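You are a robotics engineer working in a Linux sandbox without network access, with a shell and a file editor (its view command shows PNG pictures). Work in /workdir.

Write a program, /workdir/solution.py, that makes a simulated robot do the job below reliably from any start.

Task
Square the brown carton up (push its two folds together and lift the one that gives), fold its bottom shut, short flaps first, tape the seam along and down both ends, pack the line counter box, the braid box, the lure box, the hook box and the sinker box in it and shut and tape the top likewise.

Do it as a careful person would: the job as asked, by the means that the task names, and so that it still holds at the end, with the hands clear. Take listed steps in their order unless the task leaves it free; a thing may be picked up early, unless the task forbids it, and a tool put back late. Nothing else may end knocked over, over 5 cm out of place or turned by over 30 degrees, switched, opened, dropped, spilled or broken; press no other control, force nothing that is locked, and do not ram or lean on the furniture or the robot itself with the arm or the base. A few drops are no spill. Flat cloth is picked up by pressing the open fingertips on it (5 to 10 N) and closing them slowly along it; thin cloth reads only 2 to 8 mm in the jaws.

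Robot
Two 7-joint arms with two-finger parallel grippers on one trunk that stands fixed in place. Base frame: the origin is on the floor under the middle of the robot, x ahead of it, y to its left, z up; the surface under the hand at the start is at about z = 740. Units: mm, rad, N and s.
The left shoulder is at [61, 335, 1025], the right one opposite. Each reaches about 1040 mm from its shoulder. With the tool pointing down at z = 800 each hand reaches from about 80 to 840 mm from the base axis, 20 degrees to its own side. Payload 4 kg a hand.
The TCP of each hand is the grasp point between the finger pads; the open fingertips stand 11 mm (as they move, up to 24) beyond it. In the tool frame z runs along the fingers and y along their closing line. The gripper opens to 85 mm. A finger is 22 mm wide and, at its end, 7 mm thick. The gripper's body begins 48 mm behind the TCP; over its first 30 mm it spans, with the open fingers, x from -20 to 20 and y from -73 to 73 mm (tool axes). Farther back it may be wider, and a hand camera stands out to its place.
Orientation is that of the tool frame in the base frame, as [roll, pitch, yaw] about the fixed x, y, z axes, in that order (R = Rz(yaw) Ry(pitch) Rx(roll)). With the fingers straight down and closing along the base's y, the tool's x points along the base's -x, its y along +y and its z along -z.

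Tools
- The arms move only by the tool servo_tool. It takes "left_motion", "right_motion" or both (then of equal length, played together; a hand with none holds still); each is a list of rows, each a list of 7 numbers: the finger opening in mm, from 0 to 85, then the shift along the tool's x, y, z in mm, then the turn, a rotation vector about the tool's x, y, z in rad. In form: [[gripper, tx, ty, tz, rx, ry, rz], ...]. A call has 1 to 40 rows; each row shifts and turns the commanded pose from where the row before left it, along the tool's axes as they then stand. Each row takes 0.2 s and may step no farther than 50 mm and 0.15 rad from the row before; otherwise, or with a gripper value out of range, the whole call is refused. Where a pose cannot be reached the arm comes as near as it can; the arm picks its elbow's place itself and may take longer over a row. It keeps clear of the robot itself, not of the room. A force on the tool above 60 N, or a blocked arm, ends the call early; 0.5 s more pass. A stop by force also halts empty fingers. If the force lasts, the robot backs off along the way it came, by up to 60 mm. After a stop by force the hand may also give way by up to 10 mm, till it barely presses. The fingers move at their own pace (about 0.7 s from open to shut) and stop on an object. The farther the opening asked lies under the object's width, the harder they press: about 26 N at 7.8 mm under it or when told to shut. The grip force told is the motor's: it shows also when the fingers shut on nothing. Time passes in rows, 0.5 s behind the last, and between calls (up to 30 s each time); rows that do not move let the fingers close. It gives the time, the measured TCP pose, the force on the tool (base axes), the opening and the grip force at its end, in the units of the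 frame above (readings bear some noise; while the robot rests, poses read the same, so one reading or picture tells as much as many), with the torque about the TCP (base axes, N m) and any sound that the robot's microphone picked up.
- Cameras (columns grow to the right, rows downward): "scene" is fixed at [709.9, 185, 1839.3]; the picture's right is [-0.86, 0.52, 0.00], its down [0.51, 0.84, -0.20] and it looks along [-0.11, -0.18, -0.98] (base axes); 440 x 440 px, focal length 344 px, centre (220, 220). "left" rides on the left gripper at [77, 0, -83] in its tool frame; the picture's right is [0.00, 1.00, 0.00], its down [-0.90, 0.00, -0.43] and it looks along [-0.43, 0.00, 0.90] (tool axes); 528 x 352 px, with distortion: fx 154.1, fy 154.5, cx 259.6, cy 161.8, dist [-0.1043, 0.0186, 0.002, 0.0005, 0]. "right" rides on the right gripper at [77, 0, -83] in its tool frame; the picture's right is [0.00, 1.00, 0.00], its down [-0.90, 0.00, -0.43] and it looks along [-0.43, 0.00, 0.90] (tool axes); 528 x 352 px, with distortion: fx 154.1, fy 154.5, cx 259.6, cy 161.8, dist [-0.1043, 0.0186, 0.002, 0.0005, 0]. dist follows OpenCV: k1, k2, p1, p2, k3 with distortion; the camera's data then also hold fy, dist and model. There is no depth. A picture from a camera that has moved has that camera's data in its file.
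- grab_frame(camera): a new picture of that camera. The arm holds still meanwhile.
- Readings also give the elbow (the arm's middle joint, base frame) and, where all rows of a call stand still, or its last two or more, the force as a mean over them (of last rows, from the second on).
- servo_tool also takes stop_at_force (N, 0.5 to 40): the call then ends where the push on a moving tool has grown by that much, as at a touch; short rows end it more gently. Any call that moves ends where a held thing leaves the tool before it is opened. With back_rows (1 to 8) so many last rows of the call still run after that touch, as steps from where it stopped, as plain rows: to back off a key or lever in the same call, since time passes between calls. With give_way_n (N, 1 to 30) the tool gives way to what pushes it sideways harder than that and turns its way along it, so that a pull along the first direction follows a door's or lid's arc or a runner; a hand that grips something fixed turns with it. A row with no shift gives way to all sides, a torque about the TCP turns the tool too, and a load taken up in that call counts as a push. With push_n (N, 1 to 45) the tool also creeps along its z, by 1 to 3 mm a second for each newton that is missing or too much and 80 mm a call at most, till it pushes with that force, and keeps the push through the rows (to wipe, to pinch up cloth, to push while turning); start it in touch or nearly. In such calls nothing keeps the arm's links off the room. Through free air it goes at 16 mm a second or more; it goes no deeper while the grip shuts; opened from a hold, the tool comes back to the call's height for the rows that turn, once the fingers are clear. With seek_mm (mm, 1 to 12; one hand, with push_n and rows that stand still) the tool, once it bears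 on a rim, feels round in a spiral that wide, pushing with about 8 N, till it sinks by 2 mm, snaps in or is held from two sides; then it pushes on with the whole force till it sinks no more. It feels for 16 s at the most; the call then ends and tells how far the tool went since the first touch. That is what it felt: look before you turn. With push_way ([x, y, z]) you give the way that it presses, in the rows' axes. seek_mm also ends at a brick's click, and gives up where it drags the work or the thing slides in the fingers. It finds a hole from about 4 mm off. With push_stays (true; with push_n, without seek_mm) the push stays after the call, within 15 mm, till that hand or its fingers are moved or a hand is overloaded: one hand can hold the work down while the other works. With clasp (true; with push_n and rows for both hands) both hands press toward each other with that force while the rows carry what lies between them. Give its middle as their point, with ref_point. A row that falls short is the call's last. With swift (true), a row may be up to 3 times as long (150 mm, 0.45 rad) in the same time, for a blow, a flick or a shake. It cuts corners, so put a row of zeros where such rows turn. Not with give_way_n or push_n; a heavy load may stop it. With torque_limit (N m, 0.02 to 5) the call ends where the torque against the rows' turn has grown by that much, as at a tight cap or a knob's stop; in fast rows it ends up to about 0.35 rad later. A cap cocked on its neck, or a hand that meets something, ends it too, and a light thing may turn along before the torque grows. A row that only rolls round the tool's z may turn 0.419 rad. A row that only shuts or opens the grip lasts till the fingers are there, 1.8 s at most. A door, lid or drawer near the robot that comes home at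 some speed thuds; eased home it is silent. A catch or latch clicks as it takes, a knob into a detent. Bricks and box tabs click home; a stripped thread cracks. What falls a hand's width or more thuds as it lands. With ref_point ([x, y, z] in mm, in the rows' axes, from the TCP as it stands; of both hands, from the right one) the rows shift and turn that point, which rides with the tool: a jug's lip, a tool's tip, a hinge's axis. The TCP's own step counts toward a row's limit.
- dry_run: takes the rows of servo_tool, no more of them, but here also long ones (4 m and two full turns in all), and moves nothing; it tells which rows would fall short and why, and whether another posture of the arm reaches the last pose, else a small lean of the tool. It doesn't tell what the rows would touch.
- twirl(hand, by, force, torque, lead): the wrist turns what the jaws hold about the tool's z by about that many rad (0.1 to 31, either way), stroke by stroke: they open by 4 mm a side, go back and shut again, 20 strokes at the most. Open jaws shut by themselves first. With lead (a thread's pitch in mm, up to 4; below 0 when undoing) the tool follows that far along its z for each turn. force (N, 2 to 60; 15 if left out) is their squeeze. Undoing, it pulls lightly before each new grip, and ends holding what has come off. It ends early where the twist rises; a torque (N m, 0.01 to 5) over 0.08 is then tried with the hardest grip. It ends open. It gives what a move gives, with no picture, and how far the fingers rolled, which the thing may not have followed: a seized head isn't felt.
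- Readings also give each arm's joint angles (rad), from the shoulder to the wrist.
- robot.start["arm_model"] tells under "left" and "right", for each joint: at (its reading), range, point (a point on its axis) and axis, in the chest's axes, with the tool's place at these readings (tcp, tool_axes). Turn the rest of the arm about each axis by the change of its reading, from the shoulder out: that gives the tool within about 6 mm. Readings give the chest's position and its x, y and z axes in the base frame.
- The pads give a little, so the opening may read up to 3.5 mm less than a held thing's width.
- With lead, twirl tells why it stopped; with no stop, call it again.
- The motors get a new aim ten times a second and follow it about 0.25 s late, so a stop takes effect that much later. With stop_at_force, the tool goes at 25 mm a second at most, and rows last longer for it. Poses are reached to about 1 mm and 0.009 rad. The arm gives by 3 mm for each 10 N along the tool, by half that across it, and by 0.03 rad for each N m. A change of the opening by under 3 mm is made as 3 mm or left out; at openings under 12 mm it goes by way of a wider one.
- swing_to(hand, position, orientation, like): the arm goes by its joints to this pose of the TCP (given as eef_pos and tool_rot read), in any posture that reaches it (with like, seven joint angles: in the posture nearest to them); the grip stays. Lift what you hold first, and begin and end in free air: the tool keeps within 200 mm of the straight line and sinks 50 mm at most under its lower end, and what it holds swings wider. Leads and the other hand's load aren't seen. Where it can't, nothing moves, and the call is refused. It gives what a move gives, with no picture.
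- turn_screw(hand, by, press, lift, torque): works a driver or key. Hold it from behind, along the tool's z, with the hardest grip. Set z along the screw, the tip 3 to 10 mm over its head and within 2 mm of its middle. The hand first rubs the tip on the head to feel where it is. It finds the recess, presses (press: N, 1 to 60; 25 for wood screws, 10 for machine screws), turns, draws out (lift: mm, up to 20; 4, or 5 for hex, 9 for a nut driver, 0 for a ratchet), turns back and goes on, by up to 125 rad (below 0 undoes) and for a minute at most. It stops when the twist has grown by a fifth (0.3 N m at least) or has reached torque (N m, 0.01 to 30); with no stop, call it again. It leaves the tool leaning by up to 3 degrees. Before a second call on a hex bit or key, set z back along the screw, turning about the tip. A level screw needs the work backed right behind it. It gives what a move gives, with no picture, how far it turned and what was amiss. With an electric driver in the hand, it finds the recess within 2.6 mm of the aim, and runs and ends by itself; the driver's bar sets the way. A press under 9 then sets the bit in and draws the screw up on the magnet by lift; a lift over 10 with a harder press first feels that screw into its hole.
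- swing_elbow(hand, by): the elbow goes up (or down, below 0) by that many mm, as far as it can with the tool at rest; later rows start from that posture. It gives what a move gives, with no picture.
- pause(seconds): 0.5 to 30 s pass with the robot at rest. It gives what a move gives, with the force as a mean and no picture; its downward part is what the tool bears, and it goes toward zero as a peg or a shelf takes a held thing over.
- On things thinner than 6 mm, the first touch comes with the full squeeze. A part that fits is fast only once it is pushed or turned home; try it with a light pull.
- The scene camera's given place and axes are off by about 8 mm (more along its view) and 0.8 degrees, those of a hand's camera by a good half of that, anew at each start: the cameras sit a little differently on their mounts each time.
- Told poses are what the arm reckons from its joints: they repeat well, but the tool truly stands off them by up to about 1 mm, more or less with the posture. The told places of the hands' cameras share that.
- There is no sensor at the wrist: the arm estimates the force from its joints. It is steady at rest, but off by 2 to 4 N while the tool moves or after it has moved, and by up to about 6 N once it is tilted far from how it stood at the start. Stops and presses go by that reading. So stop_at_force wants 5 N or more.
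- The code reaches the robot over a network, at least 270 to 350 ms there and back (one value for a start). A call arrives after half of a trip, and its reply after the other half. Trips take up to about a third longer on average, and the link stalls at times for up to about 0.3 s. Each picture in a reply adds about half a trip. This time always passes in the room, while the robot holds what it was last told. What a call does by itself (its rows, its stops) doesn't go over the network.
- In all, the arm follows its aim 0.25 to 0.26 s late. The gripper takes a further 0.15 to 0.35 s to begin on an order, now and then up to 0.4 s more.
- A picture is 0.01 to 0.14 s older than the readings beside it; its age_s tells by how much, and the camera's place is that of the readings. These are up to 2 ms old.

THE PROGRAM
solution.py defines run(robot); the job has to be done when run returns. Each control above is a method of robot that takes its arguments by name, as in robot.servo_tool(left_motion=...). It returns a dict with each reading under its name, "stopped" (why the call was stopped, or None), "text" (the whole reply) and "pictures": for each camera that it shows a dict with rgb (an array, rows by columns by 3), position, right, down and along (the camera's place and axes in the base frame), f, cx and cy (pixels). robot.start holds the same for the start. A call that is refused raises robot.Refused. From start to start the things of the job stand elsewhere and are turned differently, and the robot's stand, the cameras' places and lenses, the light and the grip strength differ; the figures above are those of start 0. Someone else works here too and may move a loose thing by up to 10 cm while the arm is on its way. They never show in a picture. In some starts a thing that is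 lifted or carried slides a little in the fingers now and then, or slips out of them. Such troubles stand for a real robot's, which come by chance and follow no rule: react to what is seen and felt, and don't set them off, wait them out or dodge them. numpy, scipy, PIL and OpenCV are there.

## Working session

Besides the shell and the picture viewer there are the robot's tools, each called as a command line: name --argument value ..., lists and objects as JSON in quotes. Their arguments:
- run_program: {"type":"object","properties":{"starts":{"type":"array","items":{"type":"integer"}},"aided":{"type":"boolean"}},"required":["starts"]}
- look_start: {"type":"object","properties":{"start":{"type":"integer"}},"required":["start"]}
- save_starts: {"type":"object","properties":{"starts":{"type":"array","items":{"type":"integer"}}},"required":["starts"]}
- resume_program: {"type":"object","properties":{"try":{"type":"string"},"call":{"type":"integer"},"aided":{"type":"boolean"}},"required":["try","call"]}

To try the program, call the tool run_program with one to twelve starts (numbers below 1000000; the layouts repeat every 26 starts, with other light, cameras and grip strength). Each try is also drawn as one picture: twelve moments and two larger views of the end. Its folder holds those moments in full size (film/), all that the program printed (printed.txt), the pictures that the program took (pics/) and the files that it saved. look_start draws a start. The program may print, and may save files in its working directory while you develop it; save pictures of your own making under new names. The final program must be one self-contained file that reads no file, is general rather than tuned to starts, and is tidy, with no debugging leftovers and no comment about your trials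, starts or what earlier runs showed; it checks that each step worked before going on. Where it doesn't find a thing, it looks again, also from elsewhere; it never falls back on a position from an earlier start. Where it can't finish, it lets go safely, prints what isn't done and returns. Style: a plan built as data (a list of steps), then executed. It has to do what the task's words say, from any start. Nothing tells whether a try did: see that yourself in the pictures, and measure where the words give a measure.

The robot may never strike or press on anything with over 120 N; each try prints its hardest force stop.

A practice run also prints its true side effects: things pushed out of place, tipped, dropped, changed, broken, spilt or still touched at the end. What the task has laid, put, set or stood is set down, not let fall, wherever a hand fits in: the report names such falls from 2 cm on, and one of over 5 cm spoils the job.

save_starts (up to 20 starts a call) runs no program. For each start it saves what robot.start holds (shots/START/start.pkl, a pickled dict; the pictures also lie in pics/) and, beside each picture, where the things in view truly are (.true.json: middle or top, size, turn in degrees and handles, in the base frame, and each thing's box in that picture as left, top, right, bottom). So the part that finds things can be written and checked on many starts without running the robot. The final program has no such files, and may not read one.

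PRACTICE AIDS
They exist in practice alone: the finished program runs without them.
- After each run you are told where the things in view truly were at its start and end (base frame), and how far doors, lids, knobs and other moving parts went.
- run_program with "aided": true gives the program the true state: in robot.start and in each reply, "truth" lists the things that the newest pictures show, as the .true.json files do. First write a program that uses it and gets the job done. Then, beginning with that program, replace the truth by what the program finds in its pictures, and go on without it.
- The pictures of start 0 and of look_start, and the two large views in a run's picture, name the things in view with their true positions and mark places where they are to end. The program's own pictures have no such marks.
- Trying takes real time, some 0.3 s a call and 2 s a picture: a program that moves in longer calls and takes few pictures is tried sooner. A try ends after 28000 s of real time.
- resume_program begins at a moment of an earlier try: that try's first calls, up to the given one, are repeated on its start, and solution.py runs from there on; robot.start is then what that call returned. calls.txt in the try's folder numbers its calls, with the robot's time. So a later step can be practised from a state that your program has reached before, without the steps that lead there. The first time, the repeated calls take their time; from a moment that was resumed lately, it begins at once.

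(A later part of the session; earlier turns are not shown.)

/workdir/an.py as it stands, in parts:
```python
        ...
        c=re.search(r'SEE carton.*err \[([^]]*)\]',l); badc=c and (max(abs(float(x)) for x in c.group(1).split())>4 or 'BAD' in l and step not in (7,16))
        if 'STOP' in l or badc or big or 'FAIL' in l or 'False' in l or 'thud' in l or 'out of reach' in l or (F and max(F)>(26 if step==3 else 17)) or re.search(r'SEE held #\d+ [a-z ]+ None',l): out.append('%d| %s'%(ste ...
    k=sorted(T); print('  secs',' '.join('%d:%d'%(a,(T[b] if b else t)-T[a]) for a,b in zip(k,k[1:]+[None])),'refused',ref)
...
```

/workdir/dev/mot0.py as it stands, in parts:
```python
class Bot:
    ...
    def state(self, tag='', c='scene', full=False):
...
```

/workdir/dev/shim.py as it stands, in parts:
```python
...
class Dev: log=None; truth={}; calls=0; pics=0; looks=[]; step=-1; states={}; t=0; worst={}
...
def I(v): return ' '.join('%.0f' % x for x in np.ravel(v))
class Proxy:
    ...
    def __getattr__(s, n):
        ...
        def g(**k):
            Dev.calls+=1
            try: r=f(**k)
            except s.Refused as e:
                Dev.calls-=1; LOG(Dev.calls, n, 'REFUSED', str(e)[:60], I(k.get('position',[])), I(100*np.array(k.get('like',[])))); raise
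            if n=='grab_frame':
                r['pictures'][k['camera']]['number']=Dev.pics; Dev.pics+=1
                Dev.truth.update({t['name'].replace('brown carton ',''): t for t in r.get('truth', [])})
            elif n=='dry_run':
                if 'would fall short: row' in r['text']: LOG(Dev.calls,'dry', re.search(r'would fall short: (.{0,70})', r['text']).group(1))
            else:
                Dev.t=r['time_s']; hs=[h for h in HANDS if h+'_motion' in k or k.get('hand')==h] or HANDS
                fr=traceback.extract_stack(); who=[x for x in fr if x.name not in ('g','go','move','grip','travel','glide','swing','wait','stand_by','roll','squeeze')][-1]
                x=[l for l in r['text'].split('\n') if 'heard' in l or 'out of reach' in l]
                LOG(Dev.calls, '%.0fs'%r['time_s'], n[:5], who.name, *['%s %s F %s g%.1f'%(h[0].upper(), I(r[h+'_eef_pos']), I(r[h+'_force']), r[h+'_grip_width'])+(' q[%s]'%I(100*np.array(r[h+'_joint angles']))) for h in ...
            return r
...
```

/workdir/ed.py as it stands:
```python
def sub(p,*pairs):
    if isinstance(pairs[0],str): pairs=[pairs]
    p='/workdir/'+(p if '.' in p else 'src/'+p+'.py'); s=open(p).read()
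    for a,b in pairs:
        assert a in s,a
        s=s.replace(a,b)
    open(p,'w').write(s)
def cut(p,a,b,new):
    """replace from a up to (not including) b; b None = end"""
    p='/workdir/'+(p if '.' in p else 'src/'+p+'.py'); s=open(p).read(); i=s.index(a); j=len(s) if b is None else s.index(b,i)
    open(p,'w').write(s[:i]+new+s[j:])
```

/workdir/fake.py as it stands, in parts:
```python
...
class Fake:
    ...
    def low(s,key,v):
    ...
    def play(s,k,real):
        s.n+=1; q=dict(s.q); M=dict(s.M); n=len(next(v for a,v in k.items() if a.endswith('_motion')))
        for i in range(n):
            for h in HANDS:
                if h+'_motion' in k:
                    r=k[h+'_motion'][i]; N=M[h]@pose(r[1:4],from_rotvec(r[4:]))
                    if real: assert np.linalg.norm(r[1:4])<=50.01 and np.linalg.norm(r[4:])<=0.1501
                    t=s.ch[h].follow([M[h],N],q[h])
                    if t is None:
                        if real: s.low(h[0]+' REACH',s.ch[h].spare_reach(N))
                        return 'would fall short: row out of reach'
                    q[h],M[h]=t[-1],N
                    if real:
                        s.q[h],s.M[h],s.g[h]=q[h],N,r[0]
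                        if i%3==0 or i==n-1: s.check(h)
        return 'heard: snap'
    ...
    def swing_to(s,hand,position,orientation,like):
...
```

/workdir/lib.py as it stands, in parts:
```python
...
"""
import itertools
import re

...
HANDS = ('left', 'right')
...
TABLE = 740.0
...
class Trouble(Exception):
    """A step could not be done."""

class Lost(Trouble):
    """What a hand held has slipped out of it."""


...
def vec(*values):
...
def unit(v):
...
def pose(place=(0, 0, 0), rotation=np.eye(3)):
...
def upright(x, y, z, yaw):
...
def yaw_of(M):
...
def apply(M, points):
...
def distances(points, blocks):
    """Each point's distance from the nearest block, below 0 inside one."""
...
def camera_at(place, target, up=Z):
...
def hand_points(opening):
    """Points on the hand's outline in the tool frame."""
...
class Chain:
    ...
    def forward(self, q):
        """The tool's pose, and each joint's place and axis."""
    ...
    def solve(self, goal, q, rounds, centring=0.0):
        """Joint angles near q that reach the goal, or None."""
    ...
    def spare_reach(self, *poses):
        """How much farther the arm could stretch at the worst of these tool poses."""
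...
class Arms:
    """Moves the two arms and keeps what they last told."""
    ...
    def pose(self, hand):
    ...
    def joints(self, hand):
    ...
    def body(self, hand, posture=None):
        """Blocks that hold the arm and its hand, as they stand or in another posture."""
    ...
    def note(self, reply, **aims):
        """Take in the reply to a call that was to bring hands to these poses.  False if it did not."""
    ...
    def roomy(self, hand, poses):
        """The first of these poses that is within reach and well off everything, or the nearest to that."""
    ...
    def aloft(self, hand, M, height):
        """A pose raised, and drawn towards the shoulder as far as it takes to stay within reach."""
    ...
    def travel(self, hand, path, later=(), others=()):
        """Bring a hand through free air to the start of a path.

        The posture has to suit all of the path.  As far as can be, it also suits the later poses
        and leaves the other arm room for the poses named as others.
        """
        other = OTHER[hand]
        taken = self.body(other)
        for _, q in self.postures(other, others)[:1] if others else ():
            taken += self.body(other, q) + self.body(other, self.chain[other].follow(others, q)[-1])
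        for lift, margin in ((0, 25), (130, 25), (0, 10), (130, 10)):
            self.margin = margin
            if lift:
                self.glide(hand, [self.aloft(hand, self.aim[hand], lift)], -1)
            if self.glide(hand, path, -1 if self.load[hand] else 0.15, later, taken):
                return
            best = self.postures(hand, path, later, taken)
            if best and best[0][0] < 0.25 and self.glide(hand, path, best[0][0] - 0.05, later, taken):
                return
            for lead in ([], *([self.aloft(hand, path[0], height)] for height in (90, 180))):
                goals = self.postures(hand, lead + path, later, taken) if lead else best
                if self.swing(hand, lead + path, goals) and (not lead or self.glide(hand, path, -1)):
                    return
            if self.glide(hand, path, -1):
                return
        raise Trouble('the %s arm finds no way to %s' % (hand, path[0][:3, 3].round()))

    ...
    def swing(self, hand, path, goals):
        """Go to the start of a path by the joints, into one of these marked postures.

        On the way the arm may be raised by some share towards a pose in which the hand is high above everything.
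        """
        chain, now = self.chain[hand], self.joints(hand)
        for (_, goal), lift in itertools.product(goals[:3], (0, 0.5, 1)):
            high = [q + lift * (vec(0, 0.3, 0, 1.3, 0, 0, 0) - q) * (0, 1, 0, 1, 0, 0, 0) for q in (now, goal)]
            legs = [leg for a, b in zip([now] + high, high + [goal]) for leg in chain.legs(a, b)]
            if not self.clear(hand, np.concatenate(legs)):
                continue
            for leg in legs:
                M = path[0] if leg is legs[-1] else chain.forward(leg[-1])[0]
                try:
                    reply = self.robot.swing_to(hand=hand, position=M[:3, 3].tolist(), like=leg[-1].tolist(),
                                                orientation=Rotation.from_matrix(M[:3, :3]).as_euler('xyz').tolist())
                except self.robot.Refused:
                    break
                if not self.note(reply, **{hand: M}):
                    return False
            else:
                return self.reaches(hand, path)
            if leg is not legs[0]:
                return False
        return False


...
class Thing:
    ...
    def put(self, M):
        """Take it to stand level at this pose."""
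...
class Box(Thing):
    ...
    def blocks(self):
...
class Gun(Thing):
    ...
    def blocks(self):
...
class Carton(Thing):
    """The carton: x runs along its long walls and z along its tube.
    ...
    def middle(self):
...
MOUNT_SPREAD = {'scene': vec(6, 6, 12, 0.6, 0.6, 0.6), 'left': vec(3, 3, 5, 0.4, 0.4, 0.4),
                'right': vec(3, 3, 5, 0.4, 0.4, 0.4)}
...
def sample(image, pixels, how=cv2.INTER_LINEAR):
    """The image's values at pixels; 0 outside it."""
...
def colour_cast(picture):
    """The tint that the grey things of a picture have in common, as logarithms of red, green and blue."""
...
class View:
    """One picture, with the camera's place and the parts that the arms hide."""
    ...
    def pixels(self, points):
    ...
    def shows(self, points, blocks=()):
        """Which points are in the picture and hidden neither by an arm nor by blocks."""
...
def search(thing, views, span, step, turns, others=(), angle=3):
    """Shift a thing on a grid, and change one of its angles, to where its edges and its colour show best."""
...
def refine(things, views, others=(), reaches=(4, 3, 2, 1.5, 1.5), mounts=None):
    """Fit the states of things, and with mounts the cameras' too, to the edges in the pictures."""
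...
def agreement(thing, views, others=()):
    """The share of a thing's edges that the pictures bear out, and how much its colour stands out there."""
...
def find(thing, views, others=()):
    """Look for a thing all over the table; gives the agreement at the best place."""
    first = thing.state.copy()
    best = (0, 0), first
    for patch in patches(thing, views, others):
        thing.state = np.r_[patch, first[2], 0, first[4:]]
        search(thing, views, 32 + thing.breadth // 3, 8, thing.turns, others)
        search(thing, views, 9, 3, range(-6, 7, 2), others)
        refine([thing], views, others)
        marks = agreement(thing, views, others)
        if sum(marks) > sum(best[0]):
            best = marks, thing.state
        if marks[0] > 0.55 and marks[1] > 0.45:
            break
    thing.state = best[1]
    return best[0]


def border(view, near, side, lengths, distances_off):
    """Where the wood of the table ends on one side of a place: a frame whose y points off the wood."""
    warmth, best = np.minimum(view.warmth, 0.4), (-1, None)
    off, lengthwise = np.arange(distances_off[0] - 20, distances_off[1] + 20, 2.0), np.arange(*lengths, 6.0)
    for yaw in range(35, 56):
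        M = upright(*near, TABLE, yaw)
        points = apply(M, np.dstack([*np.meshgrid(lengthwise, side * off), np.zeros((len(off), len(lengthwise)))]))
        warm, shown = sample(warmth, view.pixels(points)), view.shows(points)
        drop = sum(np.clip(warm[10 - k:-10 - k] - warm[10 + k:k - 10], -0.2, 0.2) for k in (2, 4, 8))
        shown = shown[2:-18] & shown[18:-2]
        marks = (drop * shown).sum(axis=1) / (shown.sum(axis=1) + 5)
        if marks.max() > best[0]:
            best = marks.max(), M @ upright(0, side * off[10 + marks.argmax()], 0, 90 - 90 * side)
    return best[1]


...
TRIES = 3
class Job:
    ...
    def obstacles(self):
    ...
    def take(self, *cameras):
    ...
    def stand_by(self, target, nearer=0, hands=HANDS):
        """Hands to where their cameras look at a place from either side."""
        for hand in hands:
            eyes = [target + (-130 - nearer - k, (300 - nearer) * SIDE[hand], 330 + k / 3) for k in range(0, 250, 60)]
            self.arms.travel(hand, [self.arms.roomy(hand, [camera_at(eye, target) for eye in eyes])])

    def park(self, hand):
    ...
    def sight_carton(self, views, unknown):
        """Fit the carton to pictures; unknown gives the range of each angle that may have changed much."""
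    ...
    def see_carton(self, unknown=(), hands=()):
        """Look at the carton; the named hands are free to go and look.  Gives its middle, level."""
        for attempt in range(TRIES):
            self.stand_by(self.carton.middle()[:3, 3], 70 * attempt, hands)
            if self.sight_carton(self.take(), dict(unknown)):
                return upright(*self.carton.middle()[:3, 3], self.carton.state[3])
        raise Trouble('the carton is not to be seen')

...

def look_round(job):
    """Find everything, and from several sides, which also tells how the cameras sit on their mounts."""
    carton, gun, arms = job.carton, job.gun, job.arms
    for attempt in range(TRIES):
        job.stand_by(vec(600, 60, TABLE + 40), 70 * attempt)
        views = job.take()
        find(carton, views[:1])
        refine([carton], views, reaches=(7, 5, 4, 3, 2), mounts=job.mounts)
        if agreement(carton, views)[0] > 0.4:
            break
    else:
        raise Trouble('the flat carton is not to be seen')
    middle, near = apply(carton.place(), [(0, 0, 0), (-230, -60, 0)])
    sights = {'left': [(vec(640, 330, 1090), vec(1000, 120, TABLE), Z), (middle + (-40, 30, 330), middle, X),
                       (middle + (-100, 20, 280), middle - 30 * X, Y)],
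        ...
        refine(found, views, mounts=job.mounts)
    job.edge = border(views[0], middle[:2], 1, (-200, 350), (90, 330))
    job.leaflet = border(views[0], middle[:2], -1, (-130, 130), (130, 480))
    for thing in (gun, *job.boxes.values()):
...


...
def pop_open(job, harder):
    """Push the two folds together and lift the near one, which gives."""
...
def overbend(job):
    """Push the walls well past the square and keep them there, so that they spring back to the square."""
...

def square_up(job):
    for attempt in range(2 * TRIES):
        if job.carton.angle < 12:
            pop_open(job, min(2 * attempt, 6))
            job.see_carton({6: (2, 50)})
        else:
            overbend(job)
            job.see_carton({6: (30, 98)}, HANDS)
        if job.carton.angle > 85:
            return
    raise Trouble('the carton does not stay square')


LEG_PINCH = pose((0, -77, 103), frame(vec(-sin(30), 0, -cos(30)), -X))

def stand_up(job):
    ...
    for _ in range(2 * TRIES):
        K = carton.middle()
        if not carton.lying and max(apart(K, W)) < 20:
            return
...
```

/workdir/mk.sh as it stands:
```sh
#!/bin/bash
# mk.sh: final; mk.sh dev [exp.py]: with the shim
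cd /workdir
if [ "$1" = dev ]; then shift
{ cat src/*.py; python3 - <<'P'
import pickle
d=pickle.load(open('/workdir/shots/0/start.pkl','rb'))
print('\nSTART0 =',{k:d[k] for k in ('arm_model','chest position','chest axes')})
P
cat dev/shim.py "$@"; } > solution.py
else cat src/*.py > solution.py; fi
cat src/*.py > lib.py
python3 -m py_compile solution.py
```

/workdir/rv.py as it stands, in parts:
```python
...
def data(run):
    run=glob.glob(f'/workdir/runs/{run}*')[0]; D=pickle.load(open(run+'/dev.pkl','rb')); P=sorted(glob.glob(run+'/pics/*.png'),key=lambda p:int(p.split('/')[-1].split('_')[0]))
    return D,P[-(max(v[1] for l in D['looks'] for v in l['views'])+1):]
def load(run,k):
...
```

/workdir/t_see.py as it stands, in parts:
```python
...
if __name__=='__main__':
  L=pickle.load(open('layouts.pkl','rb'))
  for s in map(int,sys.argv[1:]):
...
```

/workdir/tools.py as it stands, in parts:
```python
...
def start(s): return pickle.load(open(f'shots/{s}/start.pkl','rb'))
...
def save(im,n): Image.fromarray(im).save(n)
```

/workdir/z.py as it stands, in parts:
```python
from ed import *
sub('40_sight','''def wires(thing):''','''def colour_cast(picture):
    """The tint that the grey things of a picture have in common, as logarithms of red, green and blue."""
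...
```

```bash
cd /workdir && cat > dev/e30.py <<'E'

FIRST,LAST=0,-1
def extra(job):
    a=job.arms; ch=a.chain['left']; home=np.array([-133,55,-108,179,-35,103,167])/100
    def sw(q):
        M=ch.forward(q)[0]
        try: r=job.robot.swing_to(hand='left',position=M[:3,3].tolist(),like=q.tolist(),orientation=Rotation.from_matrix(M[:3,:3]).as_euler('xyz').tolist())
        except job.robot.Refused as e: return 'refused '+str(e)[:90]
        a.told=r; return I(100*(a.joints('left')-q))
    q=np.array([-125,201,-152,196,61,55,292])/100; M=ch.forward(q)[0]; fam=[q]
    for k in range(40):
        _,P,A=ch.forward(q); J=np.vstack([np.cross(A,M[:3,3]-P).T/300,A.T]); n=np.linalg.svd(J)[2][-1]
        n*=np.sign(n@last) if k else -np.sign(n[1]); last=n; q=q+0.12*n
        keep=ch.low,ch.high; ch.low,ch.high=ch.low-9,ch.high+9; q=ch.solve(M,q,30); ch.low,ch.high=keep
        fam.append((q+np.pi)%(2*np.pi)-np.pi)
    for q in fam[:33:4]:
        sw(home); print(I(100*q),'elbow',I(ch.forward(q)[1][3]),'->',sw(q))
E
python - <<'E'
from ed import *
sub('dev/shim.py',"('STOP %d '%len(","('LIKE '+I(100*(np.array(r[k['hand']+'_joint angles'])-k['like']))+' elbow %.0f'%Dev.job.arms.chain[k['hand']].forward(k['like'])[1][3,2]) if n=='swing_to' and np.abs(np.array(r[k['hand']+'_joint angles'])-k['like']).max()>0.25 else '', ('STOP %d '%len(")
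sub('an.py',"if 'STOP' in l or","if 'STOP' in l or 'LIKE' in l or")
sub('40_sight',"search(thing, views, 32 + thing.breadth // 3, 8, thing.turns, others)","search(thing, views, 56, 8, thing.turns, others)")
E
./mk.sh dev dev/e30.py
```

```text
(no output)
```

run_program --starts '[11]' --aided true

```text
start 11: the program ran to its end; ended at 201 s after 18 calls; force stops 0; side effects: none; picture: runs/049_start11/film.png
truly, at the start (base frame, mm): line counter box middle [621.0, -297.0, 760.0], turned -73.0 degrees; brown carton inside top [709.0, 170.0, 818.0], turned -140.0 degrees; braid box middle [675.0, -180.0, 758.0], turned -44.0 degrees; lure box middle [551.0, -141.0, 754.0], turned -142.0 degrees; hook box middle [462.0, -108.0, 752.0], turned -120.0 degrees; sinker box middle [440.0, -23.0, 754.0], turned 41.0 degrees; brown carton back bottom flap middle [566.0, 108.0, 751.0], turned to 0.0 degrees (shut 90.0, open 0.0); brown carton front bottom flap middle [681.0, 204.0, 742.0], turned to 0.0 degrees (shut 90.0, open 0.0); brown carton back wall middle [622.0, 40.0, 751.0], turned to 178.0 degrees (shut 90.0, open 0.0); brown carton left bottom flap middle [710.0, 223.0, 748.0], turned to 0.0 degrees (shut 90.0, open 0.0); brown carton left wall middle [765.0, 158.0, 748.0], turned to 2.0 degrees (shut 90.0, open 0.0); brown carton back top flap middle [679.0, -29.0, 751.0], turned to 0.0 degrees (shut 90.0, open 0.0); brown carton front top flap middle [794.0, 67.0, 742.0], turned to 0.0 degrees (shut 90.0, open 0.0); brown carton left top flap middle [819.0, 92.0, 748.0], turned to 0.0 degrees (shut 90.0, open 0.0)
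truly, at the end (base frame, mm): line counter box middle [621.0, -297.0, 760.0], turned -73.0 degrees; brown carton inside top [709.0, 170.0, 818.0], turned -140.0 degrees; braid box middle [675.0, -180.0, 758.0], turned -44.0 degrees; lure box middle [551.0, -141.0, 754.0], turned -142.0 degrees; hook box middle [462.0, -108.0, 752.0], turned -120.0 degrees; sinker box middle [440.0, -23.0, 754.0], turned 41.0 degrees; brown carton back bottom flap middle [566.0, 108.0, 751.0], turned to 0.0 degrees (shut 90.0, open 0.0); brown carton front bottom flap middle [681.0, 204.0, 742.0], turned to 0.0 degrees (shut 90.0, open 0.0); brown carton left bottom flap middle [710.0, 223.0, 748.0], turned to 0.0 degrees (shut 90.0, open 0.0); brown carton back wall middle [622.0, 40.0, 751.0], turned to 178.0 degrees (shut 90.0, open 0.0); brown carton left wall middle [765.0, 158.0, 748.0], turned to 2.0 degrees (shut 90.0, open 0.0); brown carton back top flap middle [679.0, -29.0, 751.0], turned to 0.0 degrees (shut 90.0, open 0.0); brown carton front top flap middle [794.0, 67.0, 742.0], turned to 0.0 degrees (shut 90.0, open 0.0); brown carton left top flap middle [819.0, 92.0, 748.0], turned to 0.0 degrees (shut 90.0, open 0.0)
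truly, parts that move: brown carton back bottom flap turns from 90 (shut) to 0 (open) degrees: 0 at the start, 0 to 0 on the way, 0 at the end; brown carton front bottom flap turns from 90 (shut) to 0 (open) degrees: 0 at the start, 0 to 0 on the way, 0 at the end; brown carton back wall turns from 90 (shut) to 0 (open) degrees: 178 at the start, 178 to 178 on the way, 178 at the end; brown carton left bottom flap turns from 90 (shut) to 0 (open) degrees: 0 at the start, 0 to 0 on the way, 0 at the end; brown carton left wall turns from 90 (shut) to 0 (open) degrees: 2 at the start, 2 to 2 on the way, 2 at the end; brown carton back top flap turns from 90 (shut) to 0 (open) degrees: 0 at the start, 0 to 0 on the way, 0 at the end; brown carton front top flap turns from 90 (shut) to 0 (open) degrees: 0 at the start, 0 to 0 on the way, 0 at the end; brown carton left top flap turns from 90 (shut) to 0 (open) degrees: 0 at the start, 0 to 0 on the way, 0 at the end
-125 201 -152 196 61 55 292 elbow 170 697 851 -> 29 -68 79 1 143 -145 -160
-124 189 -140 196 28 48 -306 elbow 180 713 899 -> 1 -4 4 0 -13 -1 13
-122 178 -129 196 -5 47 -275 elbow 192 721 941 -> 1 -4 4 0 -11 1 10
-119 168 -118 196 -38 51 -244 elbow 207 722 985 -> 1 -4 4 0 -10 2 9
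-113 156 -105 196 -70 60 -216 elbow 230 715 1036 -> 2 -3 4 -0 -7 3 6
-104 141 -86 197 -97 77 -192 elbow 263 692 1096 -> 2 -2 4 -0 -4 4 3
-89 127 -62 197 -118 101 -176 elbow 306 646 1153 -> 1 -1 1 0 -1 1 0
-70 117 -34 198 -133 128 -166 elbow 352 583 1192 -> 0 -0 1 -0 0 0 -1
-48 112 -4 199 -144 155 -161 elbow 393 509 1209 -> -2 0 -2 0 0 -2 0
done -1
```

```bash
cd /workdir && cat > z.py <<'E'
from ed import *
sub('10_geometry','import itertools\n','import contextlib\nimport itertools\n')
sub('10_geometry','''class Lost(Trouble):''','''class NoWay(Trouble):
    """An arm finds no free way to a pose."""


class Lost(Trouble):''')
sub('20_arms','''        for lift, margin in ((0, 25), (130, 25), (0, 10), (130, 10)):''','''        near = distances(apply(path[0], hand_points(self.opening[hand])), self.obstacles()).min() < 70
        leads = [[self.aloft(hand, path[0], height)] for height in (90, 180)]
        for lift, margin in ((0, 25), (130, 25), (0, 10), (130, 10)):''')
sub('20_arms',"for lead in ([], *([self.aloft(hand, path[0], height)] for height in (90, 180))):","for lead in (*leads, []) if near else ([], *leads):")
sub('20_arms',"raise Trouble('the %s arm finds no way","raise NoWay('the %s arm finds no way")
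sub('20_arms','''        On the way the arm may be raised by some share towards a pose in which the hand is high above everything.
        """
        chain, now = self.chain[hand], self.joints(hand)
        for (_, goal), lift in itertools.product(goals[:3], (0, 0.5, 1)):''','''        On the way the arm may be raised by some share towards a pose in which the hand is high above everything.
        Postures with a joint near its end are left out, for the robot may take another one in their stead.
        """
        chain, now = self.chain[hand], self.joints(hand)
        goals = [q for _, q in goals if np.delete(np.minimum(q - chain.low, chain.high - q), 3).min() > self.margin / 100]
        for goal, lift in itertools.product(goals[:3], (0, 0.5, 1)):''')
sub('20_arms','''                if not self.note(reply, **{hand: M}):
                    return False''','''                if not self.note(reply, **{hand: M}) or np.abs(self.joints(hand) - leg[-1]).max() > 0.6:
                    return False''')
sub('50_job','''            self.arms.travel(hand, [self.arms.roomy(hand, [camera_at(eye, target) for eye in eyes])])
''','''            with contextlib.suppress(NoWay):
                self.arms.travel(hand, [self.arms.roomy(hand, [camera_at(eye, target) for eye in eyes])])
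''')
sub('50_job','''        for attempt in range(TRIES):
            self.stand_by(self.carton.middle()[:3, 3], 70 * attempt, hands)
            if self.sight_carton(self.take(), dict(unknown)):
                return upright(*self.carton.middle()[:3, 3], self.carton.state[3])
''','''        any_shape = {6: (2, 100)} if self.carton.lying else dict.fromkeys(range(7, 11), (-8, 92))
        for attempt in range(TRIES):
            self.stand_by(self.carton.middle()[:3, 3], 70 * attempt, hands)
            if self.sight_carton(self.take(), any_shape if attempt else dict(unknown)):
                return upright(*self.carton.middle()[:3, 3], self.carton.state[3])
''')
cut('50_job','def look_round(job):','    middle, near =','''def find_flat(job, views):
    """Find the flat carton in the scene picture, then in those of the hands, whose nearer cameras tell its place better."""
    carton = job.carton
    for mount in job.mounts.values():
        mount[:] = 0
    find(carton, views[:1])
    seen_from_above = carton.state[:3].copy()
    search(carton, views[1:], 40, 4, range(-4, 5, 2))
    refine([carton], views[1:])
    job.mounts['scene'][:3] = (carton.state[:3] - seen_from_above) @ views[0].told[:3, :3]
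    refine([carton], views, reaches=(7, 5, 4, 3, 2), mounts=job.mounts)
    return agreement(carton, views)[0] > 0.4


def look_round(job):
    """Find everything, and from several sides, which also tells how the cameras sit on their mounts."""
    carton, gun, arms = job.carton, job.gun, job.arms
    for attempt in range(TRIES):
        job.stand_by(vec(600, 60, TABLE + 40), 70 * attempt)
        views = job.take()
        if find_flat(job, views):
            break
    else:
        raise Trouble('the flat carton is not to be seen')
''')
cut('60_square','def square_up(job):','LEG_PINCH =','''def square_up(job):
    for attempt in range(2 * TRIES + 1):
        if job.carton.angle > 85:
            return
        if job.carton.angle < 12:
            pop_open(job, min(2 * attempt, 6))
            job.see_carton({6: (2, 50)})
        else:
            overbend(job)
            job.see_carton({6: (30, 98)}, HANDS)
    raise Trouble('the carton does not stay square')


''')
sub('60_square','''        K = carton.middle()
        if not carton.lying and''','''        if carton.lying and carton.angle < 80:
            square_up(job)
        K = carton.middle()
        if not carton.lying and''')
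E
python z.py && ./mk.sh dev && cat > t_round.py <<'E'
# replay step 0 on the pictures of runs, with added errors of the scene camera's place
from rv import *
import os
rng=np.random.default_rng(1)
for run in sys.argv[1:]:
  for d in sorted(glob.glob(f'runs/{run}*')):
    r=d[5:]; D,P=data(r+'/' if 0 else r); ks=[k for k,l in enumerate(D['looks']) if l['step']==0][:6]
    T={k:v for i in ks for k,v in D['looks'][i]['truth'].items()}
    for shift in ((0,0,0),(*(22*unit(rng.normal(size=2))),0)):
        job=load(r,0)[0]; sets=[load(r,k)[1] for k in ks]
        for v in sum(sets,[]):
            v.mounts=job.mounts
            if v.camera=='scene': v.told=pose(shift)@v.told
        it=iter(sets); job.take=lambda *c: list(next(it)); job.stand_by=lambda *a:None; job.arms.travel=lambda *a:None
        job.see=lambda t,h: print('   NOT FOUND',t.name)
        try: look_round(job)
        except Exception as e: print(r,'FAIL',repr(e)); continue
        print(r,np.round(shift),job.mounts['scene'],'gun',job.gun.state[[0,1,3]].round(),'boxes',[int(np.linalg.norm(b.state[:2]-T[n]['centre'][:2])) for n,b in job.boxes.items() if n in T],'edge',job.edge[:2,3].round(),round(yaw_of(job.edge)),job.leaflet[:2,3].round(),round(yaw_of(job.leaflet)),flush=True)
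E
sed -i "s#glob.glob(f'/workdir/runs/{run}\*')\[0\]#sorted(glob.glob(f'/workdir/runs/{run}*'))[0]#" rv.py
export OMP_NUM_THREADS=1; time ( python t_round.py 045 > /tmp/f1 2>&1 & python t_round.py 044 > /tmp/f2 2>&1; wait ); cat /tmp/f1 /tmp/f2
```

```text
045_start11 [0 0 0] [  2.3  -0.6 -18.9  -0.2   0.7  -0.4] gun [1165.   19.  321.] boxes [2, 1, 0, 0, 0] edge [584. 190.] 44 [974.  19.] -133
045_start11 [ 9. 20.  0.] [  0.4  -6.5 -20.1   0.5   0.3  -0.4] gun [1165.   19.  321.] boxes [2, 1, 0, 0, 0] edge [584. 190.] 44 [975.  18.] -133
045_start2 [0 0 0] [ 3.5  2.  11.8 -0.6  0.9  0.1] gun [1044.   51.  297.] boxes [1, 1, 1, 0, 0] edge [490. 170.] 44 [955. -44.] -138
045_start2 [  5. -21.   0.] [ 5.4  7.2  8.6 -1.3  1.1 -0. ] gun [1044.   51.  297.] boxes [1, 1, 1, 0, 0] edge [486. 168.] 45 [955. -45.] -138
045_start21 [0 0 0] [-2.8 -2.2  5.4  0.9  0.1 -0.1] gun [1130.   50.  304.] boxes [1, 1, 0, 0, 1] edge [592. 223.] 54 [1041.  -45.] -137
045_start21 [20. 10.  0.] [ -5.1 -10.3  14.1   1.5   0.1  -0.2] gun [1130.   50.  304.] boxes [1, 1, 0, 0, 1] edge [592. 224.] 54 [1040.  -44.] -137
045_start5 [0 0 0] [-3.5  0.4 -0.9 -0.3 -0.9 -0.2] gun [1020.  112.  308.] boxes [1, 0, 0, 1, 0] edge [483. 305.] 45 [882.  65.] -134
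045_start5 [-15.  16.   0.] [-9.8 -0.5  0.1 -0.1 -1.6 -0.1] gun [1020.  112.  308.] boxes [1, 0, 0, 1, 0] edge [484. 305.] 45 [883.  64.] -134
044_start0 [0 0 0] [-0.8 -2.9 12.8  0.5 -0.1  0.4] gun [1055.   90.  301.] boxes [0, 0, 1, 0, 0] edge [567. 315.] 45 [942.  22.] -139
044_start0 [ 9. 20.  0.] [ -1.7 -10.1  15.4   1.3  -0.3   0.4] gun [1055.   90.  301.] boxes [0, 0, 1, 0, 0] edge [569. 315.] 45 [941.  23.] -138
044_start11 [0 0 0] [  2.1  -0.5 -18.7  -0.2   0.7  -0.4] gun [1165.   19.  321.] boxes [2, 1, 0, 0, 0] edge [584. 190.] 44 [974.  19.] -133
044_start11 [  5. -21.   0.] [  8.5   2.2 -18.2  -0.7   1.3  -0.5] gun [1165.   18.  321.] boxes [1, 1, 0, 0, 0] edge [582. 190.] 44 [974.  18.] -133
044_start16 [0 0 0] [ 1.5 -0.3  1.5  0.3 -0.   0.4] gun [1119.  -31.  308.] boxes [1, 0, 0, 0, 1] edge [555. 216.] 48 [995. -87.] -138
044_start16 [20. 10.  0.] [ 0.2 -7.   2.7  1.  -0.2  0.4] gun [1119.  -31.  308.] boxes [1, 0, 0, 0, 1] edge [558. 218.] 47 [995. -87.] -138
044_start2 [0 0 0] [ 3.3  2.2 12.  -0.6  0.9  0.1] gun [1044.   51.  297.] boxes [1, 1, 1, 0, 0] edge [490. 170.] 44 [955. -44.] -138
044_start2 [-15.  16.   0.] [-2.2 -1.5 15.3 -0.   0.3  0.3] gun [1044.   51.  297.] boxes [1, 1, 1, 0, 0] edge [491. 169.] 44 [955. -45.] -138
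real	3m25.597s
user	6m46.172s
sys	0m0.590s
```

```bash
cd /workdir && cat > t_edge.py <<'E'
import sys,time,pickle,types,tools
from lib import *
L=pickle.load(open('layouts.pkl','rb')); ims=[]
for s in map(int,sys.argv[1:]):
    st=tools.start(s); A=Arms(types.SimpleNamespace(start=st),None); l=L[s%26]; mounts={c:np.zeros(6) for c in MOUNT_SPREAD}; p=st['pictures']['scene']
    v=View('scene',p,colour_cast(p),mounts,A.body('left')+A.body('right')); mid=apply(upright(*l['o'],744,l['yaw']),(185,0,0))
    e=border(v, mid[:2], 1, (-200, 350), (90, 330)); f=border(v, mid[:2], -1, (-130, 130), (130, 480))
    im=p['rgb'].copy()
    for M in (e,f):
        a,b=v.pixels(apply(M,[(-350,0,0),(350,0,0)])); cv2.line(im,tuple(a.astype(int)),tuple(b.astype(int)),(0,255,255),1)
    cv2.putText(im,'%d %.0f %.0f'%(s,yaw_of(e),yaw_of(f)+180),(2,22),0,0.8,(255,255,0),2); ims.append(cv2.resize(im,(260,260),interpolation=cv2.INTER_AREA))
    print(s,round(yaw_of(e)),round(yaw_of(f)+180),end=' | ')
ims+=[ims[0]*0]*(-len(ims)%6)
tools.save(np.vstack([np.hstack(ims[i:i+6]) for i in range(0,len(ims),6)]),'v.png')
E
python t_edge.py $(seq 0 25) $(seq 100 155); python t_edge.py 21 125 151 16 120 146
```

```text
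0 46 42 | 1 45 44 | 2 45 43 | 3 40 44 | 4 44 43 | 5 45 44 | 6 40 45 | 7 45 44 | 8 45 44 | 9 44 40 | 10 44 43 | 11 44 46 | 12 45 43 | 13 46 45 | 14 44 40 | 15 45 44 | 16 47 42 | 17 45 45 | 18 45 41 | 19 45 43 | 20 43 37 | 21 54 43 | 22 45 44 | 23 44 42 | 24 45 45 | 25 45 42 | 100 45 45 | 101 45 43 | 102 44 45 | 103 44 42 | 104 45 41 | 105 45 44 | 106 45 42 | 107 41 44 | 108 45 44 | 109 46 45 | 110 41 46 | 111 45 44 | 112 44 43 | 113 44 40 | 114 45 45 | 115 46 49 | 116 44 43 | 117 45 45 | 118 45 41 | 119 45 44 | 120 47 42 | 121 45 45 | 122 44 41 | 123 44 43 | 124 45 37 | 125 53 43 | 126 45 44 | 127 45 43 | 128 45 46 | 129 45 42 | 130 45 42 | 131 45 44 | 132 43 41 | 133 44 44 | 134 45 44 | 135 45 45 | 136 41 46 | 137 45 44 | 138 45 44 | 139 45 40 | 140 44 44 | 141 46 49 | 142 43 41 | 143 45 45 | 144 43 40 | 145 45 44 | 146 48 42 | 147 45 45 | 148 44 41 | 149 44 43 | 150 44 37 | 151 54 44 | 152 45 44 | 153 46 44 | 154 44 44 | 155 45 42 | 21 54 43 | 125 53 43 | 151 54 44 | 16 47 42 | 120 47 42 | 146 48 42 | 
```

View /workdir/v.png

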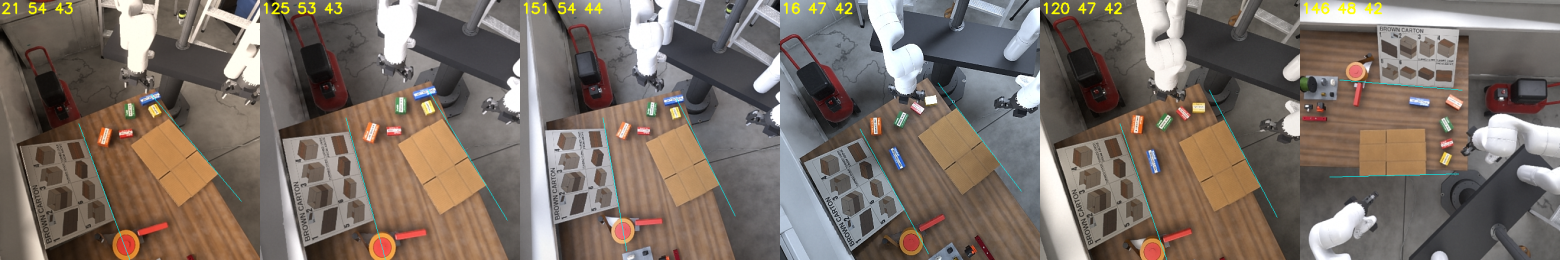

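```bash
cd /workdir && cat > z.py <<'E'
from ed import *
sub('40_sight','def border(view, near, side, lengths, distances_off):','def border(view, carton, side, lengths, distances_off):')
sub('40_sight','on one side of a place: a frame','on one side of the flat carton: a frame')
sub('40_sight','M = upright(*near, TABLE, yaw)','M = upright(*carton.state[:2], TABLE, yaw)')
sub('40_sight','''        warm, shown = sample(warmth, view.pixels(points)), view.shows(points)
''','''        bare = distances(points.reshape(-1, 3), carton.blocks()).reshape(points.shape[:2]) > 12
        warm, shown = sample(warmth, view.pixels(points)), view.shows(points) & bare
''')
sub('40_sight','(shown.sum(axis=1) + 5)','(shown.sum(axis=1) + 15)')
sub('50_job','border(views[0], middle[:2], 1, (-200, 350), (90, 330))','border(views[0], carton, 1, (-280, 450), (90, 330))')
sub('50_job','border(views[0], middle[:2], -1,','border(views[0], carton, -1,')
sub('t_edge.py','e=border(v, mid[:2], 1, (-200, 350), (90, 330)); f=border(v, mid[:2], -1,',"c=Carton(); c.put(upright(*mid,l['yaw'])); refine([c],[v],reaches=(7,5,4,3)); e=border(v, c, 1, (-280, 450), (90, 330)); f=border(v, c, -1,")
sub('t_edge.py',"print(s,round(yaw_of(e)),round(yaw_of(f)+180),end=' | ')","print(s,round(yaw_of(e)),round(e[:3,1]@e[:3,3]-e[:3,1]@mid),round(yaw_of(f)+180),round(f[:3,1]@(f[:3,3]-mid)),end=' | ')")
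E
python z.py; ./mk.sh dev; python t_edge.py $(seq 0 25) $(seq 104 155); python t_edge.py 21 3 6 20 124 16 > /dev/null
```

```text
0 45 182 42 289 | 1 45 215 44 264 | 2 45 177 43 301 | 3 45 117 44 349 | 4 44 177 43 288 | 5 45 204 45 252 | 6 45 148 45 334 | 7 45 199 44 275 | 8 45 205 44 265 | 9 45 151 40 327 | 10 44 197 43 275 | 11 44 120 47 275 | 12 45 219 43 263 | 13 46 188 45 283 | 14 44 183 40 287 | 15 45 200 44 280 | 16 45 89 42 393 | 17 45 140 45 352 | 18 45 152 41 296 | 19 45 177 43 291 | 20 43 248 36 222 | 21 45 110 43 376 | 22 45 220 44 250 | 23 44 134 43 342 | 24 45 159 45 325 | 25 45 192 42 250 | 104 45 168 42 298 | 105 44 210 44 266 | 106 45 182 42 276 | 107 45 133 43 347 | 108 45 182 43 290 | 109 46 192 45 268 | 110 45 123 46 357 | 111 45 211 43 258 | 112 44 233 43 241 | 113 45 149 40 329 | 114 45 183 45 293 | 115 46 141 49 267 | 116 44 227 42 259 | 117 45 191 45 283 | 118 45 217 41 256 | 119 45 183 44 293 | 120 45 81 42 404 | 121 44 168 45 316 | 122 44 157 40 300 | 123 45 189 43 284 | 124 44 239 37 230 | 125 45 122 43 362 | 126 45 206 44 270 | 127 45 150 43 328 | 128 45 149 45 337 | 129 45 177 43 272 | 130 45 204 42 267 | 131 45 216 44 260 | 132 43 192 41 270 | 133 45 96 45 372 | 134 45 189 44 285 | 135 45 188 45 262 | 136 45 119 46 355 | 137 45 207 44 261 | 138 45 223 44 247 | 139 45 124 40 352 | 140 44 194 43 282 | 141 46 152 49 252 | 142 43 224 41 260 | 143 45 188 45 282 | 144 44 214 40 259 | 145 45 169 44 303 | 146 45 86 42 388 | 147 44 149 45 329 | 148 44 167 41 297 | 149 44 203 44 271 | 150 44 238 37 234 | 151 45 136 44 356 | 152 44 225 44 245 | 153 46 131 44 342 | 154 44 150 44 334 | 155 45 188 42 262 | 
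```

```bash
cd /workdir && sed -i 's/(-280, 450), (90, 330)/(-280, 450), (60, 330)/' src/50_job.py && ./mk.sh dev && cat all.sh && bash all.sh 2>&1 | cut -c1-220 | tail -30
```

```text
export OMP_NUM_THREADS=1; cat src/*.py > lib.py
(python fake.py 0 1 2 3 4 5 6 7 8 9 10 11 12 > /tmp/a.txt &  python fake.py 13 14 15 16 17 18 19 20 21 22 23 24 25 > /tmp/b.txt; wait); cat /tmp/a.txt /tmp/b.txt | cut -c1-220
0 r-15/0 l-11/-5 l15/-5 l15/10 l15/0 [600. 140. 110.]2:-1 [620. 160. 110.] sw 23 26s 7 run_tape limit q7 3; 7 lay_gun_down limit q1 3;
1 r-15/0 l-11/0 l11/-10 l15/0 l15/-15 [620.  70.  90.] [630.  90.  95.] sw 21 20s
2 r-15/0 l-11/0 l11/-15 r11/20 l15/-20 [640.  70.  90.] [620.  50.  85.] sw 23 21s
3 r-15/0 l-11/0 r15/0 l15/10 l15/0 [520.  90.  95.] [520.  90.  95.] TROUBLE 15 the left arm finds no way to [564. 107. 944.] in ['fold_long_flaps:1444', 'travel:79'] sw 39 24s 9 sweep l REACH 431;
4 r-15/0 l-11/0 l15/-5 l15/0 l15/-5 [620.  90.  95.] [620. 110. 100.] sw 29 21s 9 sweep l REACH 346; 15 fold_long_flaps limit q7 3;
5 l-15/0 l-11/5 l15/-5 l15/10 l15/0 [620. 110. 100.] [620. 130. 105.] sw 42 22s
6 r-15/0 l-11/0 l15/-20 l15/10 l15/-5 [620. 140. 105.] [630. 140. 105.] sw 32 20s 9 sweep l REACH 345;
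7 r-15/0 r-15/10 l15/-20 l15/0 l15/-10 [630.  90.  95.] [630.  90.  95.] sw 29 21s
8 r-15/0 l-11/0 l15/0 l15/10 l15/-5 [580. 110. 100.] [600. 120. 105.] sw 30 20s 11 take_box limit q7 4; 15 fold_long_flaps limit q7 3; 16 run_tape limit q7 3;
9 r-15/0 l-11/-5 l15/0 l15/10 l15/0 [560. 160. 110.] [600. 170. 110.] sw 22 18s
10 l-15/0 l-15/20 l15/-5 l15/10 l15/0 [610. 130. 105.] [630. 140. 105.] sw 35 23s
11 r-15/0 r-15/10 l11/-15 l11/0 l11/-20 [630.  40.  85.]0:-9 [640.  60.  85.]0:-17 4:-1 sw 32 25s 3 overbend l table 1; 7 run_tape limit q7 3;
12 r-15/0 r-11/10 l11/-10 r7/20 l15/-15 [650.  90.  95.] [620.  70.  90.] sw 32 22s
13 r-15/0 r-11/10 l11/-10 l15/0 l15/-20 [600.  30.  80.] [620.  70.  90.] sw 33 21s
14 r-15/0 r-15/10 l15/-5 l15/10 l15/0 [580.  90.  95.] [610. 110. 100.] sw 43 22s 9 sweep l REACH 357;
15 r-15/0 r-15/10 l11/-10 l15/0 l15/-10 [630.  90.  95.] [630.  90.  95.] sw 31 20s 3 overbend l table 1;
16 r-15/0 l-11/10 r7/10 l11/0 l15/-20 [600.  30.  80.] [630.  70.  90.] sw 32 21s 16 run_tape limit q7 3;
17 r-15/0 l-11/0 l11/-10 l15/0 l15/-10 [650.  90.  95.] [640. 120. 105.] sw 33 19s 9 sweep l REACH 337;
18 r-15/0 l-11/0 l15/-5 l15/10 l15/0 [600. 120. 105.] [620. 140. 105.] sw 35 19s 7 run_tape limit q7 3; 9 sweep l REACH 354;
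19 r-15/0 l-11/10 l11/-15 l11/0 l15/-20 [660.  90.  95.] [630.  70.  90.] sw 31 20s 3 overbend l table 1;
20 r-15/0 l-11/0 l15/-5 l15/10 l15/0 [590.  70.  90.] [600.  90.  95.] sw 25 18s 7 run_tape limit q7 3; 9 sweep l REACH 331;
21 r-15/0 l-11/0 l11/-15 l11/10 l15/-20 [660.  70.  95.]0:-1 [640.  70.  90.]0:-14 sw 37 28s
22 r-15/0 l-11/0 l11/-10 l15/0 l15/-10 [620.  90.  95.] [630.  90.  95.] sw 32 20s
23 r-15/0 l-11/0 l11/-10 l15/0 l15/-10 [640.  90.  95.] [640. 110. 100.] sw 24 18s 9 sweep l REACH 339;
24 r-15/0 r-11/5 r15/5 r15/15 r15/10 [580.   0.  75.] [600.  10.  75.] sw 27 20s 3 overbend l table 1; 7 run_tape limit q7 3; 16 run_tape limit q7 3;
25 r-15/0 l-11/5 l11/-10 l15/0 l15/-10 [660. 100. 100.] [650. 120. 105.]2:-17 sw 33 27s 3 pop_open r hand-thing -4; 9 sweep l REACH 335; 16 taped r arm-thing -0; 18 clear_hands r arm-thing -0;
```

```bash
cd /workdir && sed -n 80,140p fake.py; python - <<'E'
from ed import *
sub('fake.py',"if real: s.low(h[0]+' REACH',s.ch[h].spare_reach(N))","if real: s.low(h[0]+' REACH',s.ch[h].spare_reach(N)); len(sys.argv)<3 and print('  reach',s.step,i,n,N[:3,3],100*q[h])")
E
python fake.py 4; python fake.py 3
```

```text
    except Trouble:
        if len(sys.argv)<6:
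            import rv; np.set_printoptions(precision=0); ch=a.chain[hand]; P=ch.postures(path,a.joints(hand),a.body(OTHER[hand])); print('  spare',[round(ch.spare_reach(M)) for M in path],'postures',len(P),'carton',job.carton.state[[0,1,3]],'gun',job.gun.state[[0,1,3]],job.gun_home[:2,3])
            for _,q in P[:2]: print('  ',100*q,end=' '); rv.rooms(job,hand,[q])
            if hasattr(f,'pre'): print('  before',f.pre)
            start,goal=a.aim[hand],path[0]; top=max(start[2,3],goal[2,3]); print('  now',start[:3,3],100*a.joints(hand),'turn',apart(start,goal))
            for extra in (None,0,100):
                via=[] if extra is None else [a.aloft(hand,M,top+extra-M[2,3]) for M in (start,goal)]
                lead=ch.follow([start]+via+[goal],a.joints(hand)); print('  ',extra,end=' '); rv.rooms(job,hand,lead[::2]) if lead is not None else print('no follow')
        raise
    f.pre=(100*a.joints(hand),a.aim[hand][:3,3]); t=a.chain[hand].follow(path,a.joints(hand)); ch=a.chain[hand]
    r=-1 if t is None else np.minimum(t-ch.low,ch.high-t).min(0)
    if np.min(r)<0.05: f.low('limit q%d'%(np.argmin(r)+1),100*np.min(r))
Arms.travel=travel
for n in map(int,sys.argv[1:]):
    t0=time.time(); f=Fake(n); job=f.job=Job(f); l=L[n]; f.step=0; info=[]; tight=[]
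    job.stand_by(vec(600,60,780))
    job.carton.put(upright(*l['o'],744,l['yaw'])@pose((185,0,0))); job.gun.put(upright(*l['hub'][:2],769,l['hub'][2])); job.gun_home=job.gun.place()
    for k,b in job.boxes.items():
        c,y,_=l['boxes'].get(k,((300,0),0,0)); b.put(upright(*c,b.state[2],y))
    job.box_places=[b.place()[:2,3] for b in job.boxes.values()]
    job.edge=upright(*l['edge'][0],740,l['edge'][1]); job.leaflet=upright(*l['leaf'][0],740,l['leaf'][1]+180)
    job.leaflet=job.leaflet@pose((apply(inverse(job.leaflet),job.gun.place()[:3,3])[0]+130,0,0))
    try:
        for f.step,(name,step,*d) in list(enumerate(PLAN))[1:]:
            c0=job.carton.state[[0,1,3]].copy(); g0=job.gun.state[[0,1,3]].copy(); step(job,*d)
            if f.step==1: info.append('slide %s r%.0f'%(job.carton.state[[0,1,3]]-c0,room_to_square(job,flat_frame(job.carton),outline(job.things(job.carton),9))))
            if f.step==2: info.append('gun %s'%((job.gun.state[[0,1,3]]-g0+180)%360-180))
            if f.step in (4,8): info.append('%s'%job.carton.state[[0,1,3]]); tight.append('%s'%job.carton.state[[0,1,3]]+' '.join('%d:%.0f'%(k,v) for k,v in enumerate(job.dbg) if v<0))
    except Trouble as e: info.append('TROUBLE %d %s in %s'%(f.step,e,[x.name+':%d'%x.lineno for x in traceback.extract_tb(e.__traceback__)][1:-1]))
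    print(n,*LOGS,end=' '); LOGS.clear()
    print(*tight,*(info if len(sys.argv)<5 else [x for x in info if 'TROUBLE' in x]),'sw',f.sw,'%.0fs'%(time.time()-t0),*['%d %s %s %.0f;'%(*k,v) for k,v in f.notes.items()],flush=True)
  reach 9 13 20 [550. 202. 980.] [ 119.   25.  115.  221.  194.  -28. -302.]
4 r-15/0 l-11/0 l15/-5 l15/0 l15/-5 [620.  90.  95.] [620. 110. 100.] slide [0. 0. 0.] r11 gun [0. 0. 0.] [620.  90.  95.] [620. 110. 100.] sw 29 21s 9 sweep l REACH 346; 15 fold_long_flaps limit q7 3;
  reach 9 11 19 [467. 220. 984.] [  50.   -5.   38.  243.  179.  -12. -253.]
  reach 9 0 8 [467. 220. 984.] [  50.   -5.   38.  243.  179.  -12. -253.]
  spare [145, 173] postures 9 carton [520.  90.  95.] gun [1023.  150.  -48.] [1023.  150.]
   [ -15.   88. -111.  131. -243. -132.  215.] [564. 107. 944.] 4 hand-other; 
   [ 45.  62.  16. 133. -20. 116. -33.] [564. 107. 944.] 4 hand-other; 
  before (array([  40.,   68.,   45.,  164., -107.,  123.,  -94.]), array([534., -72., 917.]))
  now [ 564.  107. 1124.] [   1.   72. -102.   81. -260. -177.  234.] turn (np.float64(179.9999999999999), np.float64(0.0))
   None [ 564.  107. 1124.] 40 hand-other; [ 564.  107. 1004.] 7 hand-other; 
   0 [ 564.  107. 1124.] 40 hand-other; [ 564.  107. 1124.] 40 hand-other; [ 564.  107. 1004.] 7 hand-other; 
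   100 no follow
3 r-15/0 l-11/0 r15/0 l15/10 l15/0 [520.  90.  95.] [520.  90.  95.] slide [0. 0. 0.] r22 gun [0. 0. 3.] [520.  90.  95.] [520.  90.  95.] TROUBLE 15 the left arm finds no way to [564. 107. 944.] in ['fold_long_flaps:1444', 'travel:79'] sw 39 23s 9 sweep l REACH 431;
```

```bash
cd /workdir && python - <<'E'
from ed import *
sub('20_arms',"((0, 25), (130, 25), (0, 10), (130, 10))","((0, 25), (130, 25), (0, 10), (130, 10), (0, 2))")
sub('20_arms',"        goals = [q for _, q in goals if np.delete(np.minimum(q - chain.low, chain.high - q), 3).min() > self.margin / 100]\n","        room = max(self.margin, 12) / 100\n        goals = [q for _, q in goals if np.delete(np.minimum(q - chain.low, chain.high - q), 3).min() > room]\n")
E
./mk.sh dev; python fake.py 3 | tail -1
```

```text
3 r-15/0 l-11/0 r15/0 l15/10 l15/0 [520.  90.  95.] [520.  90.  95.] slide [0. 0. 0.] r22 gun [0. 0. 3.] [520.  90.  95.] [520.  90.  95.] sw 43 26s 9 sweep l REACH 431; 16 run_tape limit q7 3;
```

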